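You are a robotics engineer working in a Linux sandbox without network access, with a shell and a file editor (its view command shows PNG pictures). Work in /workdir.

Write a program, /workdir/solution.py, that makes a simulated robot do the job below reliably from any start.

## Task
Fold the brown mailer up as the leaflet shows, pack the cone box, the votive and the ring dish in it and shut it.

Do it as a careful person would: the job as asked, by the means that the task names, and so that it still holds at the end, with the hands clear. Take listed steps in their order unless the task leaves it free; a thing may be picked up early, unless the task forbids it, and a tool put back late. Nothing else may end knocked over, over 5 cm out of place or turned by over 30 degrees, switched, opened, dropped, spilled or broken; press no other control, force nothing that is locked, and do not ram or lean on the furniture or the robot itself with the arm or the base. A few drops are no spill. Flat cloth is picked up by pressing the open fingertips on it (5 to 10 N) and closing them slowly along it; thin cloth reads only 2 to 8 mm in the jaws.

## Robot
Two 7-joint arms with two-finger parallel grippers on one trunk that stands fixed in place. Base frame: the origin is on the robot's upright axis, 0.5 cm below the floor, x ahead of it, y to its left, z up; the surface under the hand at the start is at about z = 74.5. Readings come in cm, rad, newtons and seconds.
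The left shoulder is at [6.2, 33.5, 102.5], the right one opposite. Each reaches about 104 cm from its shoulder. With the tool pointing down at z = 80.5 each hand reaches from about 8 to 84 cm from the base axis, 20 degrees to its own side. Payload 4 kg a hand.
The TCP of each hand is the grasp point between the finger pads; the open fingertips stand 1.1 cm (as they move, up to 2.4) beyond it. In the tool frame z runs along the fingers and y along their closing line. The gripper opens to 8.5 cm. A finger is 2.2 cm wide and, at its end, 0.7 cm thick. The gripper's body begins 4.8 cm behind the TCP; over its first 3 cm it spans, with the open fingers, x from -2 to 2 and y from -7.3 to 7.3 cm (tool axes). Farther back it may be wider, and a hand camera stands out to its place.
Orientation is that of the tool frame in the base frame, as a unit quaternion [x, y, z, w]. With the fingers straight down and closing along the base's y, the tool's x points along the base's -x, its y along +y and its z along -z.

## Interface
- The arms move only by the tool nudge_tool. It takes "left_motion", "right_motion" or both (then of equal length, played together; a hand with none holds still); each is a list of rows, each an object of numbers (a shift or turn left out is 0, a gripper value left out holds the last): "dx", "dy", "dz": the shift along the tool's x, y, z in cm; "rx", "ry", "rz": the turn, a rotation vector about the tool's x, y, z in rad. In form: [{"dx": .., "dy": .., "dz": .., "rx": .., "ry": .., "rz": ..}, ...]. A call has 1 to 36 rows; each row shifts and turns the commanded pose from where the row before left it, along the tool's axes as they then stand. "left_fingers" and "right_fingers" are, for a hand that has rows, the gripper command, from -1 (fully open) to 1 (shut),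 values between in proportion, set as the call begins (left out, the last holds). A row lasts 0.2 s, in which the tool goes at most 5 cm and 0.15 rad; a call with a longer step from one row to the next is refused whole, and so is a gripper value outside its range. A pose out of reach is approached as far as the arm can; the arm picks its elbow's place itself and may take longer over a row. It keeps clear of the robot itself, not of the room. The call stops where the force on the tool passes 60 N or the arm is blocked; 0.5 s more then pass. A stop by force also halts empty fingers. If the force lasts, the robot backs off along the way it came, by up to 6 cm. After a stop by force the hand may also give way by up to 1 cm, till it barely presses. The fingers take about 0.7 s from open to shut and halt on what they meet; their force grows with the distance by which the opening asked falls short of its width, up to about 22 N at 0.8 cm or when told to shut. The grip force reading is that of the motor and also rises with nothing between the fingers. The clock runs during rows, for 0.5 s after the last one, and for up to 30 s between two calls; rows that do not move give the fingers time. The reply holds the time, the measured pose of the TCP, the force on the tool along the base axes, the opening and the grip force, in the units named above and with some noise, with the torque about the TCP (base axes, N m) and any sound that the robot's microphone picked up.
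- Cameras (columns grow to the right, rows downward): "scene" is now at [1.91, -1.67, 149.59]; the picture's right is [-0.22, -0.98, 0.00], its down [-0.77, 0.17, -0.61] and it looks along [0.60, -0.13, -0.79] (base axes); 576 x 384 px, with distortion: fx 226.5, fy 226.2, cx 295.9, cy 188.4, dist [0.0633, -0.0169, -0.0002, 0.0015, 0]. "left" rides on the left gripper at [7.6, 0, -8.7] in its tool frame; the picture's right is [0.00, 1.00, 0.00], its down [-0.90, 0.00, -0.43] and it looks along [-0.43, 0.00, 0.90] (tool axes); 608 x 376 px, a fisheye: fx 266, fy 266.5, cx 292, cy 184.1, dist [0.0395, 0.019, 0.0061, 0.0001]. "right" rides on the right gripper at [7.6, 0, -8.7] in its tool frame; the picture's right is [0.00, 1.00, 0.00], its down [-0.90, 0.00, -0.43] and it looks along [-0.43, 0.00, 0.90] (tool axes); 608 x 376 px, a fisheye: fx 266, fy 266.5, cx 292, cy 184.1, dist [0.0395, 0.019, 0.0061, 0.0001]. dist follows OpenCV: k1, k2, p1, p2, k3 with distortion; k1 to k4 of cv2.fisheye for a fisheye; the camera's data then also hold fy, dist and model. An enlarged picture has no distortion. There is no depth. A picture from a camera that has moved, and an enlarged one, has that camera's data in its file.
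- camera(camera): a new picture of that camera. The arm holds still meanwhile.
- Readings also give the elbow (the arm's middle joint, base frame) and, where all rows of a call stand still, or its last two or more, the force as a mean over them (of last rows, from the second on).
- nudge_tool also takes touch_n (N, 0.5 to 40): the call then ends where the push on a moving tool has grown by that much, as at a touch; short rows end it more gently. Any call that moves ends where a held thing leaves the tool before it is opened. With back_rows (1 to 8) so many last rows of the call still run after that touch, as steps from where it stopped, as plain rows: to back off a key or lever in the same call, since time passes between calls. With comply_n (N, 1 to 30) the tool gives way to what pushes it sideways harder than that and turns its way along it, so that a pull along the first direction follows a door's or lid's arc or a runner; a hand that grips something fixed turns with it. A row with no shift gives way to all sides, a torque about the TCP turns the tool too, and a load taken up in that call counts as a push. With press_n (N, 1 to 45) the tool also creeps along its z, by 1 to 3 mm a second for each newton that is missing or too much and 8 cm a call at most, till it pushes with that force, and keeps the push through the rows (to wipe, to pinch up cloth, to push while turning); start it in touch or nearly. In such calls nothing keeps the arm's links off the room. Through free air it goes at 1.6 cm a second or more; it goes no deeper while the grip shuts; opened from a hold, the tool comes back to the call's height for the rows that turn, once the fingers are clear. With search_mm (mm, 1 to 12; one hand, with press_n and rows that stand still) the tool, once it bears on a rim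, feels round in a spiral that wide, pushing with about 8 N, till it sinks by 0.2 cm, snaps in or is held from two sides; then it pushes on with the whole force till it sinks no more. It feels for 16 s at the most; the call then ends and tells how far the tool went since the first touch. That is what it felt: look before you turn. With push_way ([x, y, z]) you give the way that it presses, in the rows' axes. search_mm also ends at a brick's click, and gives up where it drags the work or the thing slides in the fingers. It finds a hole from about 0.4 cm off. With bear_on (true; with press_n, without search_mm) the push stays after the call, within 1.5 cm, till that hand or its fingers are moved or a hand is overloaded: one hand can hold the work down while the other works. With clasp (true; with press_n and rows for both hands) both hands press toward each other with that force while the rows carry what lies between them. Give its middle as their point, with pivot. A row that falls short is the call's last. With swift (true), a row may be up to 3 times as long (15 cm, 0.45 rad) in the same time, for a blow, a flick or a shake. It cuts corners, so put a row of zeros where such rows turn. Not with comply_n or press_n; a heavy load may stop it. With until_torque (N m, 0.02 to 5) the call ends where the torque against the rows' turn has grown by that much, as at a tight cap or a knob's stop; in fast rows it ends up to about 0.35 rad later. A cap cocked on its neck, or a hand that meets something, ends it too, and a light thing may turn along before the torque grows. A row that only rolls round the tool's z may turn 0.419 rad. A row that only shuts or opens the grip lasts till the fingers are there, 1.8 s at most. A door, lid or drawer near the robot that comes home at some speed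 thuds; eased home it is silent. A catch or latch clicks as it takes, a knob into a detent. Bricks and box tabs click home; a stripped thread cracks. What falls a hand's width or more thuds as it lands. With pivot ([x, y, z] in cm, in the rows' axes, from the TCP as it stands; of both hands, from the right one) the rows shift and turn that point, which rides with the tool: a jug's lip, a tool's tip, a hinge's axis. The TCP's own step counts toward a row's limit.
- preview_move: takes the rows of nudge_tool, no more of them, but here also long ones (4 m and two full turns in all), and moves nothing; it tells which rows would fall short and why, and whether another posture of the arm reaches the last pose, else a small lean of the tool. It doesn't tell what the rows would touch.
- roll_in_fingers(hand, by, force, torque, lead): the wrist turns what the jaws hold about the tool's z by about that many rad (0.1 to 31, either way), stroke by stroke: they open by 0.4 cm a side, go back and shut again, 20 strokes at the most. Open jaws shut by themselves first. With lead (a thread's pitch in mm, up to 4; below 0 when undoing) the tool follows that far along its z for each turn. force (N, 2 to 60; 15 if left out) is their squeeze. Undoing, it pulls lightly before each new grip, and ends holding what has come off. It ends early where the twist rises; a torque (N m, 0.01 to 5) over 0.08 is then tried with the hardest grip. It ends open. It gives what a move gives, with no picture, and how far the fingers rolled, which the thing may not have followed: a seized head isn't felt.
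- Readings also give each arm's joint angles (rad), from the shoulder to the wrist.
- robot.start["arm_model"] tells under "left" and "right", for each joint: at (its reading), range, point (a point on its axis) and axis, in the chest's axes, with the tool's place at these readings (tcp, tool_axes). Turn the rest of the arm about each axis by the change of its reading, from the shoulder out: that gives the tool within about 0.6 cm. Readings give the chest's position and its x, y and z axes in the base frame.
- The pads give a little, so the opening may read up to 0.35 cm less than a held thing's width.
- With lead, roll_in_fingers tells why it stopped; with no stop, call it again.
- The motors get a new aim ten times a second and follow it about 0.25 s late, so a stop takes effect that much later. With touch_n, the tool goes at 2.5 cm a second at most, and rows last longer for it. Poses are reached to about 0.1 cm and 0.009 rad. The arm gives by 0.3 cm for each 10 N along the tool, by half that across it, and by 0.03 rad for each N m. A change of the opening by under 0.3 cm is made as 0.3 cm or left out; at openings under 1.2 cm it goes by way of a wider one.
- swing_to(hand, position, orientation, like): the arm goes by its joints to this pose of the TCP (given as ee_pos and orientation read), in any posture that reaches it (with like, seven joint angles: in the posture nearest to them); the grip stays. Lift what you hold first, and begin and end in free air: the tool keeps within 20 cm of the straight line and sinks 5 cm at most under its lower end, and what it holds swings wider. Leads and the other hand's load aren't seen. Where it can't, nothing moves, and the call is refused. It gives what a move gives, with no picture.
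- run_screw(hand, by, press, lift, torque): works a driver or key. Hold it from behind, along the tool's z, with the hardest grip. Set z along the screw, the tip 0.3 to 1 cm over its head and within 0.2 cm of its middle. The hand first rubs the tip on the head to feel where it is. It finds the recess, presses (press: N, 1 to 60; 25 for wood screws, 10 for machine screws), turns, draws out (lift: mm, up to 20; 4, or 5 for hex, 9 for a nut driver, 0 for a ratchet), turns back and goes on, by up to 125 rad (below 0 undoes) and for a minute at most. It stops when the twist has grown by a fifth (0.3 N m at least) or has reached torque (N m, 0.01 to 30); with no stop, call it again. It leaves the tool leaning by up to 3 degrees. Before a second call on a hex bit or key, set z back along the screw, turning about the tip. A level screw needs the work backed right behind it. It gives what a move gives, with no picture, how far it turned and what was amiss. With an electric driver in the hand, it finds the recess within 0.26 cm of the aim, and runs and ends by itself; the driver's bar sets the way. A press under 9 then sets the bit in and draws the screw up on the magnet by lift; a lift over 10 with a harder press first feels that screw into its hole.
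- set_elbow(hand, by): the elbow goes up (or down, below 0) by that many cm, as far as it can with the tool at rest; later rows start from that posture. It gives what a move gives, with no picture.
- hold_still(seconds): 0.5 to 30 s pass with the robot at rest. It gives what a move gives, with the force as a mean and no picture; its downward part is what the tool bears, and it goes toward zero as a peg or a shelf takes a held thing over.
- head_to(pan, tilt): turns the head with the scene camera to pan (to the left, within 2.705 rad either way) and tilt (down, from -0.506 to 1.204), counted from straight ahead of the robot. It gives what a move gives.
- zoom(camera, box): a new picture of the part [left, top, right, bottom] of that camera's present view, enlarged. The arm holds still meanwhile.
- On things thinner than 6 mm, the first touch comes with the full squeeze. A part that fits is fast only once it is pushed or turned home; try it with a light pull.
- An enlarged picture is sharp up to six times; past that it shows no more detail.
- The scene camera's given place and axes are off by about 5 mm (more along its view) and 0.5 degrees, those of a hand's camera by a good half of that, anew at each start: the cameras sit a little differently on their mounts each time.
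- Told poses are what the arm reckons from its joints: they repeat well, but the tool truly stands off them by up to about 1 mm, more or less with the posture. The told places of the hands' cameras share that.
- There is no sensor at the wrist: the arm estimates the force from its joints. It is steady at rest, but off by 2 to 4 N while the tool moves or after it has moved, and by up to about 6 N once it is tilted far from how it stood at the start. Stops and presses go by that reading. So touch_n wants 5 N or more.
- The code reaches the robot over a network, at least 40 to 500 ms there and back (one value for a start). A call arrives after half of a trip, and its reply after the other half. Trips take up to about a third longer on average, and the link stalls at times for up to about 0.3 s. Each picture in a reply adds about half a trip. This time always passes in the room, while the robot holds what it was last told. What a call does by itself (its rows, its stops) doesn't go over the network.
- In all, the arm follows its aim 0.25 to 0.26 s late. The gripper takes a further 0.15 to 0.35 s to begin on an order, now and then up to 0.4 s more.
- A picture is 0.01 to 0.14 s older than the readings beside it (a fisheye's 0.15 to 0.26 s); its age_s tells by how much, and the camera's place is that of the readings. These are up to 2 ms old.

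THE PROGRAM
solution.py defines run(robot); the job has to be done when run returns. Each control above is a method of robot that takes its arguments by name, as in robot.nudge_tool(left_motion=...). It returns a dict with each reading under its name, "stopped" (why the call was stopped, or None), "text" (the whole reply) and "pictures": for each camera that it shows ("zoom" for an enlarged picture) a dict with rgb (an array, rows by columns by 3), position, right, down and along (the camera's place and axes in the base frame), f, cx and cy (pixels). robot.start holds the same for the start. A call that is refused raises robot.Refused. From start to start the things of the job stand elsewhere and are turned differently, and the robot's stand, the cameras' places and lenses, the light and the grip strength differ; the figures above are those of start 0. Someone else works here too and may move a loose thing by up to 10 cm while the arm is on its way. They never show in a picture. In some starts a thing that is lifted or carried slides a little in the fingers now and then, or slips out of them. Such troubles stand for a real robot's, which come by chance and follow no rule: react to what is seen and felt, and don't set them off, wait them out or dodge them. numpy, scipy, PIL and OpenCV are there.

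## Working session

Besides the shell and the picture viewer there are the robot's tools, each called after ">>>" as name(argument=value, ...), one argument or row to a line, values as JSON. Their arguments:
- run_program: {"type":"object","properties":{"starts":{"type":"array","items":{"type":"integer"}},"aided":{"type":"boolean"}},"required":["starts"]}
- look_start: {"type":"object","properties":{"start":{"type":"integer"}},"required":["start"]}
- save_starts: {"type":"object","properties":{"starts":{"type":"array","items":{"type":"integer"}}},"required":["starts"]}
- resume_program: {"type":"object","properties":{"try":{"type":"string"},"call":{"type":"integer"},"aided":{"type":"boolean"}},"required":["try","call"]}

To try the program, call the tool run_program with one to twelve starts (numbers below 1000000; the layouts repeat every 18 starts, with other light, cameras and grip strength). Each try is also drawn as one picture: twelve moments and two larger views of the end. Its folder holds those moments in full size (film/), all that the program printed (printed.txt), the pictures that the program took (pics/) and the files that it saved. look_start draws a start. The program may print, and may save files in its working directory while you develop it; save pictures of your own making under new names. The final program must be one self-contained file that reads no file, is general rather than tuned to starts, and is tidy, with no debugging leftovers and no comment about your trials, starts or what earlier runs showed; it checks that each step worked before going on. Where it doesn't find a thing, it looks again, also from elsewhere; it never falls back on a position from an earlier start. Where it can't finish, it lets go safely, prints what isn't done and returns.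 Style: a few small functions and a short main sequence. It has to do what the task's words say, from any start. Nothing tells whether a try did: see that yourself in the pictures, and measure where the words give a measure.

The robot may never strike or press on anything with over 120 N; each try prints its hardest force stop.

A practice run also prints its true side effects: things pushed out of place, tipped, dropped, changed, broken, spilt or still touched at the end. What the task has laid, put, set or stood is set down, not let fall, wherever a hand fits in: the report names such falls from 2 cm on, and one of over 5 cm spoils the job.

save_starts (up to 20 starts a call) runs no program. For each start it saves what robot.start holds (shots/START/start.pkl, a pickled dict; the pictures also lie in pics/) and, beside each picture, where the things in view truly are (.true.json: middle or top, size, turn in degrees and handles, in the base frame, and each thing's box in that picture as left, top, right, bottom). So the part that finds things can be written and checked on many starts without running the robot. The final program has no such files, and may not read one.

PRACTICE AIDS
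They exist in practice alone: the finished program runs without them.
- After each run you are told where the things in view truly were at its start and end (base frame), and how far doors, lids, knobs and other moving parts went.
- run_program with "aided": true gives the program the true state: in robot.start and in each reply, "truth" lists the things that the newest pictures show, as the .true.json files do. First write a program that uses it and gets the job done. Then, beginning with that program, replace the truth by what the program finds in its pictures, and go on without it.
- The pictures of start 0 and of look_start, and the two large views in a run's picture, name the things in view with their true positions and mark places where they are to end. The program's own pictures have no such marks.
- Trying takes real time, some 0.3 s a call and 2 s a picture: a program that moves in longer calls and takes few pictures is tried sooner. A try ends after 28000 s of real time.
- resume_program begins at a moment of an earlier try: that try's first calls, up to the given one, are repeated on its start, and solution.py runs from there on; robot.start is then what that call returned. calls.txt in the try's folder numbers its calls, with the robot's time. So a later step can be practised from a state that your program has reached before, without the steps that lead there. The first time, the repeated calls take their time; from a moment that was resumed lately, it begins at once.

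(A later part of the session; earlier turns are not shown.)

```bash
cd /workdir && ls dev tmp && wc -l dev/*.py
```

```text
dev:
b
core.py
cv.py
d18
dry.py
dry2.py
e1.py
e2.py
e3.py
e4.py
e5.py
e6.py
e7.py
fold.py
hand.py
k
l
lib0.py
m.py
main.py
pack.py
see.py
spy.py
t1.py
t2.py
t3.py
t4.py
t5.py
t6.py
top.py

tmp:
a.png
c1.py
core_old.py
d1.py
d2.py
d3.py
d4.py
d5.py
d6.py
d7.py
fold_old.py
g1.py
lay.py
o0
o1
o2
o3
q.py
scenes_a.png
scenes_b.png
v1.py
v2.py
v3.py
v4.py
w1.py
  279 dev/core.py
   16 dev/cv.py
   79 dev/dry.py
   18 dev/dry2.py
   31 dev/e1.py
   21 dev/e2.py
   16 dev/e3.py
   23 dev/e4.py
   28 dev/e5.py
   23 dev/e6.py
   18 dev/e7.py
  262 dev/fold.py
   18 dev/hand.py
   91 dev/lib0.py
   18 dev/m.py
  158 dev/main.py
   73 dev/pack.py
  152 dev/see.py
   51 dev/spy.py
   22 dev/t1.py
    8 dev/t2.py
    9 dev/t3.py
   12 dev/t4.py
   10 dev/t5.py
   18 dev/t6.py
   15 dev/top.py
 1469 total
```

```bash
cd /workdir && cat dev/core.py
```

```text
from collections import namedtuple
from itertools import product

import cv2
import numpy as np
from scipy import ndimage
from scipy.spatial.distance import cdist
from scipy.spatial.transform import Rotation

X, Y, Z = np.eye(3)
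SIDE = {"left": 1, "right": -1}
OTHER = {"left": "right", "right": "left"}


class Trouble(Exception):
    """A step could not be done."""


# ---------------------------------------------------------------- poses

def vec(*parts):
    return np.array(parts, float)


def turn(axis, degrees):
    """Rotation matrix about an axis of any length."""
    return Rotation.from_rotvec(np.radians(degrees) * np.asarray(axis) / max(np.linalg.norm(axis), 1e-9)).as_matrix()


def heading(way):
    return np.degrees(np.arctan2(way[1], way[0]))


def tool(spin, u=0.0, v=0.0):
    """Fingers down, spun about the vertical, with the wrist leaning toward u and v (degrees)."""
    return turn(np.cross(Z, [u, v, 0]), np.hypot(u, v)) @ turn(Z, spin) @ np.diag([-1.0, 1, -1])


def tip_offset(axes, gap, facing=None):
    """From the TCP to the middle of the fingertips, or to their working edge that faces a given way."""
    x, y, _ = (0, 0, 0) if facing is None else np.asarray(facing) @ axes
    edge = (1.1 * np.sign(x), 0) if abs(x) > abs(y) else (0, -gap / 2 * np.sign(y))
    return axes @ vec(*edge, np.sqrt(5.75 ** 2 - (gap / 2 - 0.57) ** 2) - 3.31)


def tips_at(point, axes, gap=0.0, facing=None):
    return np.asarray(point, float) - tip_offset(axes, gap, facing), axes


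def shifted(pose, way):
    return pose[0] + way, pose[1]


def in_steps(paths, step):
    """Cuts paths of equally many poses alike into steps that fit a row."""
    out = [[path[0]] for path in paths]
    for goals in list(zip(*paths))[1:]:
        legs = [(p, R, q - p, Rotation.from_matrix(R.T @ S).as_rotvec()) for (*_, (p, R)), (q, S) in zip(out, goals)]
        count = 1 + int(max(max(np.linalg.norm(d) / step, np.linalg.norm(r) / 0.12) for _, _, d, r in legs))
        for way, (p, R, d, r) in zip(out, legs):
            way += [(p + k * d, R @ Rotation.from_rotvec(k * r).as_matrix()) for k in np.arange(1, count + 1) / count]
    return out


def rows(poses):
    """Rows for nudge_tool that lead from each pose to the next."""
    steps = [np.r_[R.T @ (q - p), Rotation.from_matrix(R.T @ S).as_rotvec()] for (p, R), (q, S) in zip(poses, poses[1:])]
    return [dict(zip(("dx", "dy", "dz", "rx", "ry", "rz"), step.tolist())) for step in steps]


# ---------------------------------------------------------------- arms

class Arm:
    """Kinematics of one arm in the base frame, for many postures at once."""

    HAND = np.array([(0, 0, -22, 4), (0, 0, -13, 4.2), (5, 2.5, -15, 2.8), (5, -2.5, -15, 2.8), (8, 0, -10, 2.2),
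                     (-4, 0, -10, 2.3), (0, 4.8, -6, 2.3), (0, -4.8, -6, 2.3), (0, 0, 0, 2.4)])
    RADII = np.r_[[5.5] * 4, [5] * 4, HAND[:, 3]]

    def __init__(self, model, chest):
        self.model, self.chest = {key: np.array(value) for key, value in model.items()}, chest

    def shape(self, joints):
        """Points and axes of the joints, and the tool's position and axes."""
        R, t, points, axes = np.tile(np.eye(3), (len(joints), 1, 1)), self.chest, [], []
        for point, axis, angle in zip(self.model["point"], self.model["axis"], (joints - self.model["at"]).T):
            points.append(R @ point + t)
            axes.append(R @ axis)
            R = R @ Rotation.from_rotvec(np.outer(angle, axis)).as_matrix()
            t = points[-1] - R @ point
        return np.stack(points, 1), np.stack(axes, 1), R @ self.model["tcp"] + t, R @ self.model["tool_axes"].T

    def solve(self, pose, joints, rounds):
        """Moves postures to a pose by the least joint motion, as the robot does; also gives what they miss it by."""
        for _ in range(rounds):
            points, axes, tcp, R = self.shape(joints)
            miss = np.hstack([(pose[0] - tcp) / 30, Rotation.from_matrix(pose[1] @ R.swapaxes(1, 2)).as_rotvec()])
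            J = np.concatenate([np.cross(axes, tcp[:, None] - points) / 30, axes], 2)
            step = (J @ np.linalg.solve(J.swapaxes(1, 2) @ J + 1e-4 * np.eye(6), miss[..., None]))[..., 0]
            joints = joints + step / np.maximum(1, np.abs(step).max(1, keepdims=True) / 0.4)
        return joints, np.linalg.norm(miss, axis=1)

    def balls(self, joints):
        """Middles of balls that cover the arm and the hand."""
        points, _, tcp, R = self.shape(joints)
        limbs = [points[:, a] + k * (points[:, a + 2] - points[:, a]) for a in (1, 3) for k in (0.25, 0.5, 0.75, 1)]
        return np.concatenate([np.stack(limbs, 1), tcp[:, None] + self.HAND[:, :3] @ R.swapaxes(1, 2)], 1)

    def play(self, joints):
        """How far the joints are from their ends."""
        return np.minimum(joints - self.model["range"][:, 0], self.model["range"][:, 1] - joints).min(1)


class Rig:
    """The robot, driven in the mailer's frame: u toward the lid, v to the left, z up from the table."""

    def __init__(self, robot):
        self.robot, self.state = robot, robot.start
        self.arms = {hand: Arm(robot.start["arm_model"][hand], vec(*robot.start["chest position"])) for hand in SIDE}
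        self.origin, self.axes = vec(50, 0, 74.5), np.eye(3)
        self.aim = {hand: self.reading(hand) for hand in SIDE}
        self.holder = None
        self.wall = Y, -100.0
        self.travel = 11.0

    def reading(self, hand):
        return vec(*self.state[hand + "_ee_pos"]), Rotation.from_quat(self.state[hand + "_orientation"]).as_matrix()

    def joints(self, hand):
        return np.array([self.state[hand + "_joint angles"]])

    def to_base(self, pose):
        return self.origin + self.axes @ pose[0], self.axes @ pose[1]

    def to_frame(self, pose):
        return self.axes.T @ (pose[0] - self.origin), self.axes.T @ pose[1]

    def pose(self, hand):
        return self.to_frame(self.reading(hand))

    def gap(self, hand):
        return self.state[hand + "_gripper_width"]

    def tip(self, hand, facing=None):
        position, axes = self.pose(hand)
        return position + tip_offset(axes, self.gap(hand), facing)

    def force(self, hand):
        return self.axes.T @ self.state[hand + "_contact_force"]

    def ride(self, hand):
        """From now on the frame goes along with this hand, which holds the mailer."""
        self.holder = hand and (hand, self.tip(hand), self.pose(hand)[1][:, 1])

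    def take(self, reply):
        self.state = reply
        if self.holder:
            hand, tip, across = self.holder
            self.axes = self.axes @ turn(Z, np.degrees(np.arcsin(np.cross(across, self.pose(hand)[1][:, 1])[2])))
            self.origin[:2] += (self.axes @ (self.tip(hand) - tip))[:2]

    def move_both(self, paths, step=3.0, **options):
        """Runs the hands through their poses; returns why the robot stopped early, or None."""
        ways = in_steps([[self.aim[hand], *map(self.to_base, path)] for hand, path in paths.items()], step)
        for first in range(0, len(ways[0]) - 1, 36):
            part = {hand: way[first:first + 37] for hand, way in zip(paths, ways)}
            self.take(self.robot.nudge_tool(**{hand + "_motion": rows(way) for hand, way in part.items()}, **options))
            why = "out of reach" if "out of reach" in self.state["text"] else self.state["stopped"]
            self.aim.update({hand: self.reading(hand) if why else way[-1] for hand, way in part.items()})
            if why:
                return why
        return None

    def move(self, hand, *path, step=3.0, **options):
        """Runs one hand through its poses, going on where mere card has brushed past the fingers."""
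        why = self.move_both({hand: path}, step, **options)
        for _ in range(5):
            if why and "left the tool" in why:
                path = path[np.argmin([np.linalg.norm(p - self.pose(hand)[0]) for p, _ in path]):]
                why = self.move_both({hand: path}, step, **options)
        if why:
            raise Trouble(f"the {hand} hand was stopped: {why}")

    def touch(self, hand, way, newtons=5.0, step=0.12):
        """Feels along `way`; tells whether the hand met something."""
        return "force" in (self.move_both({hand: [shifted(self.to_frame(self.aim[hand]), way)]}, step, touch_n=newtons) or "")

    def shift(self, hand, way, **options):
        self.move(hand, shifted(self.to_frame(self.aim[hand]), way), **options)

    def rise(self, hand, height=None):
        """Draws the hand straight up until its fingertips are at the travelling height."""
        self.shift(hand, max(0.0, (height or self.travel) - self.tip(hand)[2]) * Z)
        self.aim[hand] = self.reading(hand)

    def grip(self, hand, gap):
        self.take(self.robot.nudge_tool(**{hand + "_motion": [{"dz": 0.0}], hand + "_fingers": float(1 - gap / 4.25)}))

    def pinch(self, hand):
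        self.grip(hand, 0)
        if self.gap(hand) < 0.12:
            raise Trouble(f"the {hand} hand missed the card")

    def bear(self, hand, newtons):
        """Presses down and keeps doing so; the frame then goes along with this hand."""
        down = self.aim[hand][1].T @ -Z
        self.take(self.robot.nudge_tool(**{hand + "_motion": [{"dz": 0.0}] * 4}, press_n=newtons, bear_on=True, push_way=down.tolist()))
        self.aim[hand] = self.reading(hand)[0] - 0.04 * newtons * Z, self.aim[hand][1]
        self.ride(hand)

    def wait(self, seconds):
        self.take(self.robot.hold_still(seconds=seconds))

    def room(self, hand, joints):
        """How far postures keep from the wall, the robot's trunk, the other arm and the joints' ends (cm)."""
        arm, other = self.arms[hand], OTHER[hand]
        balls, others = arm.balls(joints), self.arms[other].balls(self.joints(other))[0]
        x, y, z = balls.transpose(2, 0, 1)
        gaps = [balls @ self.wall[0] - self.wall[1], np.hypot(x + 2, y) - 8, np.maximum(x - 14, z - 90),
                (cdist(balls.reshape(-1, 3), others) - Arm.RADII).min(1).reshape(x.shape) - 1]
        return np.minimum((np.min(gaps, 0) - Arm.RADII).min(1), 25 * arm.play(joints))

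    def route(self, hand, path):
        """The postures by which to swing to a path so that the arm has most room there and along it, and that room."""
        arm, now, here = self.arms[hand], self.joints(hand), self.reading(hand)[0]
        poses = in_steps([[self.to_base(pose) for pose in (self.above(path[0]), *path, self.above(path[-1]))]], 4.0)[0]
        aim = -SIDE[hand] * np.radians(heading(poses[0][0] - arm.model["point"][1]))
        seeds = vec(aim, 0.6, 0, 1.5, 0, 0.8, 0) + np.random.default_rng(0).uniform(-1, 1, (150, 7)) * (1.2, 0.6, 1.5, 0.5, 2, 1, 3)
        joints = (arm.solve(poses[0], np.vstack([now, seeds]), 25)[0] + np.pi) % (2 * np.pi) - np.pi
        change, route, rooms = joints - now, [], []
        cost = np.abs(joints[:, 2] + 0.2) + 0.3 * np.abs(change[:, :6]).max(1) + (joints[:, 5] < 0)
        for k in np.arange(1, 13) / 12:
            position = here + k * (poses[0][0] - here)
            between, miss = arm.solve((position, arm.shape(now + k * change)[3]), now + k * change, 3)
            upright = arm.balls(between)[..., 2].min(1) > position[2] - 1
            rooms.append(np.where((miss < 0.02) & upright, self.room(hand, between) + max(0, 3 - self.room(hand, now)[0]), -20))
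            route.append(between)
        for pose in poses:
            joints, miss = arm.solve(pose, joints, 2)
            rooms.append(np.where(miss < 0.05, self.room(hand, joints), -20))
        room = np.min(rooms, 0)
        best = np.argmin(cost + np.interp(room, [-20, 0, 0.2, 2, 7], [99, 20, 7, 2, 0]))
        stride = 12 // min(4, 1 + int(np.abs(change[best, :6]).max() / 0.5))
        return np.array(route)[stride - 1::stride, best], room[best]

    def roomy(self, hand, paths, ample=1.0):
        """The first of several paths that leaves the arm ample room, else the best of them."""
        rooms = []
        while len(rooms) < len(paths) and max(rooms, default=0) < ample:
            rooms.append(self.route(hand, paths[len(rooms)])[1])
        return paths[np.argmax(rooms)]

    def above(self, pose):
        return shifted(pose, max(0.0, self.travel - pose[0][2] - tip_offset(pose[1], 0)[2]) * Z)

    def swing(self, hand, route):
        for joints, position, axes in zip(route, *self.arms[hand].shape(route)[2:]):
            self.take(self.robot.swing_to(hand=hand, position=position.tolist(), like=joints.tolist(),
                                          orientation=Rotation.from_matrix(axes).as_quat().tolist()))
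            self.aim[hand] = self.reading(hand)
            if "left the tool" not in (self.state["stopped"] or "left the tool"):
                raise Trouble(f"the {hand} arm was stopped: {self.state['stopped']}")

    def unwind(self, hand):
        """Brings an arm whose shoulder is bent over backward into the usual posture."""
        now = self.joints(hand)[0]
        if now[1] < 0:
            self.swing(hand, np.linspace(now, [0.1, 0.1, 0, 1.7, 0, 1.35, now[6]], 4)[1:])

    def reach(self, hand, gap, *path):
        """Brings the hand over the work to the first pose of a path, in a posture that suits the rest of it."""
        self.rise(hand)
        self.grip(hand, gap)
        route, room = self.route(hand, path)
        log('   room %.1f' % room, len(route), route[-1])
        if room < -1:
            raise Trouble(f"the {hand} arm has no room for its next move")
        self.swing(hand, route)
        self.move(hand, self.above(path[0]), path[0])
```

```bash
cd /workdir && cat dev/see.py
```

```text
# ---------------------------------------------------------------- seeing

CAMERAS = "left", "right", "scene"
CARD, TEAL, PURPLE, YELLOW = (0.35, -0.15), (-0.35, 0.12), (0.29, 0.36), (0.38, -0.54)


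def mirrored(*half):
    return np.array([(u, -v) for u, v in half] + list(half[::-1]))


def regular(corners, radius):
    angles = np.arange(corners) * 2 * np.pi / corners
    return radius * np.c_[np.cos(angles), np.sin(angles)]


Shape = namedtuple("Shape", "name outline height tint symmetry")
BLANK = Shape("flat mailer", mirrored(
    (-12.3, 1), (-12.3, 9.2), (-12, 12.4), (-10.6, 14.85), (-6.4, 14.85), (-6.4, 15.7), (-5.97, 15.7), (-5.68, 22.2),
    (5.68, 22.2), (5.97, 15.7), (6.4, 15.7), (6.4, 14.85), (10.6, 14.85), (12, 12.4), (12.35, 8.5), (13.2, 10.3),
    (14.8, 11.9), (17.6, 13.6), (21.75, 13.6), (23.65, 8.5), (24.3, 7.95), (28.6, 7.95), (29.8, 6.8)), 0.3, CARD, 360)
BOX = Shape("mailer", mirrored((-6.35, 9.73), (6.35, 9.73)), 6.4, CARD, 180)
CONE_BOX = Shape("cone box", mirrored((-2, 3.5), (2, 3.5)), 2.0, TEAL, 180)
VOTIVE = Shape("votive", regular(24, 2.7), 2.2, PURPLE, 30)
RING_DISH = Shape("ring dish", regular(6, 3.1), 1.8, YELLOW, 60)


class View:
    """A picture as tints (log red and blue over green, less the table's), and its camera with a corrected mount."""

    def __init__(self, camera, picture, mount):
        self.camera, self.picture, self.mount = camera, picture, mount
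        logs = np.log(cv2.GaussianBlur(np.float32(picture["rgb"]), (0, 0), 0.9) + 4)
        tints = logs[..., [0, 2]] - logs[..., [1]]
        green = tints[(tints[..., 0] < -0.04) & (tints[..., 1] < 0)]
        self.tints = tints - np.median(green if len(green) else tints[0], 0)

    def place(self):
        axes = np.array([self.picture[key] for key in ("right", "down", "along")]).T
        return self.picture["position"] + axes @ self.mount[:3], axes @ Rotation.from_rotvec(self.mount[3:]).as_matrix()

    def pixels(self, points):
        lens, (position, axes) = self.picture, self.place()
        seen = (points - position) @ axes
        flat = seen[..., :2] / np.maximum(seen[..., 2:], 1e-3)
        radius, k = np.linalg.norm(flat, axis=-1, keepdims=True) + 1e-9, np.r_[lens.get("dist", ()), np.zeros(4)]
        if lens.get("model") == "fisheye":
            flat = flat * np.arctan(radius) / radius * np.polyval([*k[3::-1], 1], np.arctan(radius) ** 2)
        else:
            flat = flat * np.polyval([*k[1::-1], 1], np.minimum(radius, 1.6) ** 2)
        return flat * (lens["f"], lens.get("fy", lens["f"])) + (lens["cx"], lens["cy"])

    def shows(self, points, tint):
        """Per point: near 1 where the picture has this tint, near -1 where it shows the table, else 0."""
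        where = np.moveaxis(self.pixels(points), -1, 0)[::-1]
        red, blue = (ndimage.map_coordinates(self.tints[..., i], where, order=1, cval=9) for i in (0, 1))
        size = np.hypot(*tint)
        along, off = (red * tint[0] + blue * tint[1]) / size, (red * tint[1] - blue * tint[0]) / size
        return np.clip(4 * along / size - 2, -1, 1) * ((np.abs(off) < 0.11) & (along > -0.14) & (along < 2.5 * size))


def placed(outline, pose):
    return pose[0] + np.c_[outline, np.zeros(len(outline))] @ pose[1].T


def grid(cell, z):
    """Points all over the area that the arms reach."""
    x, y = np.mgrid[5:115:cell, -80:80:cell]
    return np.dstack([x, y, 0 * x + z])


def search(views, shape, table):
    """The rough pose of a thing anywhere on the table, and how well it matches there."""
    cell = min(1.0, np.ptp(shape.outline) / 14)
    points = grid(cell, table)
    top = np.clip(sum(view.shows(points + shape.height / 2 * Z, shape.tint) for view in views), -1, 1)
    half, found = int(np.linalg.norm(shape.outline, axis=1).max() / cell) + 6, []
    for yaw in range(-shape.symmetry // 2, shape.symmetry // 2, 3):
        corners = placed(shape.outline / cell, (half, turn(Z, yaw)))[:, 1::-1]
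        inside = cv2.fillPoly(np.zeros((2 * half + 1,) * 2, np.float32), [np.int32(corners.round())], 1)
        around = cv2.dilate(inside, np.ones((11, 11))) - cv2.dilate(inside, np.ones((3, 3)))
        match = cv2.filter2D(np.float32(top), -1, inside / inside.sum() - around / around.sum()) / 2
        found.append((match.max(), match.argmax(), yaw))
    score, index, yaw = max(found)
    return (points.reshape(-1, 3)[index], turn(Z, yaw)), score


def edges(view, shape, pose, span):
    """Points of a thing's outline that the view shows against the table, the way that they are off, and how far."""
    corners = placed(shape.outline, pose)
    sides = [(a, b - a, int(np.linalg.norm(b - a) / 0.4)) for a, b in zip(corners, np.roll(corners, -1, 0))]
    points = np.array([a + (i + 0.5) / count * side for a, side, count in sides for i in range(count)])
    along = np.array([side / np.linalg.norm(side) for _, side, count in sides for _ in range(count)])
    out, eye = np.cross(along, Z), view.place()[0]
    points[np.sum((points - eye) * out, 1) > 0, 2] += shape.height
    steps = np.arange(-span - 0.5, span + 0.5, 0.04)
    profiles = view.shows(points[:, None] + steps[:, None] * out[:, None], shape.tint)
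    contrast = ndimage.correlate1d(profiles, np.sign(np.arange(12, -13, -1)) / 24, mode="constant")
    normals = np.cross(points - eye, along)
    normals /= np.linalg.norm(normals, axis=1, keepdims=True)
    clear = contrast.max(1) > 0.6
    return points[clear], normals[clear], (steps[contrast.argmax(1)] * np.sum(normals * out, 1))[clear]


class Eyes:
    """The three cameras."""

    def __init__(self, robot):
        self.robot, self.mounts = robot, np.zeros((3, 6))
        self.first = [self.view(camera, robot.start["pictures"][camera]) for camera in CAMERAS]

    def view(self, camera, picture):
        return View(camera, picture, self.mounts[CAMERAS.index(camera)])

    def look(self, *cameras):
        return [self.view(camera, self.robot.camera(camera=camera)["pictures"][camera]) for camera in cameras or CAMERAS]

    def fit(self, views, shape, pose, height=0.0, mounts=0.0):
        """Refines a pose by the outline, on request also its height and the cameras' mounts; counts the points that agree."""
        doubt = np.r_[10, 10, height, 1, mounts * np.kron([1, 1, 2], [0.25] * 3 + [0.004] * 3)]
        for span in (2, 1.2, 0.6, 0.6):
            lines, offs = [], []
            for view in views:
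                (points, normals, off), (eye, axes) = edges(view, shape, pose, span), view.place()
                by_mount = np.kron(np.array(CAMERAS) == view.camera, np.c_[normals @ axes, np.cross(points - eye, normals) @ axes])
                lines += [np.c_[normals, np.cross(points - pose[0], normals)[:, 2], -by_mount] * doubt]
                offs += [off]
            lines, offs, step = np.vstack(lines), np.concatenate(offs), np.zeros(len(doubt))
            for scale in np.geomspace(span, 0.12, 6):
                weighted = lines.T / (1 + ((offs - lines @ step) / scale) ** 2)
                step = np.linalg.solve(weighted @ lines + 0.3 * np.eye(len(doubt)), weighted @ offs)
            change = step * doubt
            pose = pose[0] + change[:3], turn(Z, np.degrees(change[3])) @ pose[1]
            self.mounts += change[4:].reshape(3, 6)
        return pose, np.sum(np.abs(offs - lines @ step) < 0.15)


def bare(views, points):
    """Per point: whether any view shows the bare table there."""
    return np.min([view.shows(points, CARD) for view in views], 0) < -0.9


def find_wall(views, table):
    """The room's wall as normal and offset: it runs along the table's right edge."""
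    points = grid(0.5, table)
    green, found = points[ndimage.binary_opening(bare(views, points), iterations=6)], []
    for yaw in range(-45, 46):
        distance = green @ turn(Z, yaw)[:, 1]
        found.append((np.sum(np.exp((distance.min() - distance) / 1.5)), yaw, distance.min()))
    _, yaw, offset = max(found)
    return turn(Z, yaw)[:, 1], offset - 1
```

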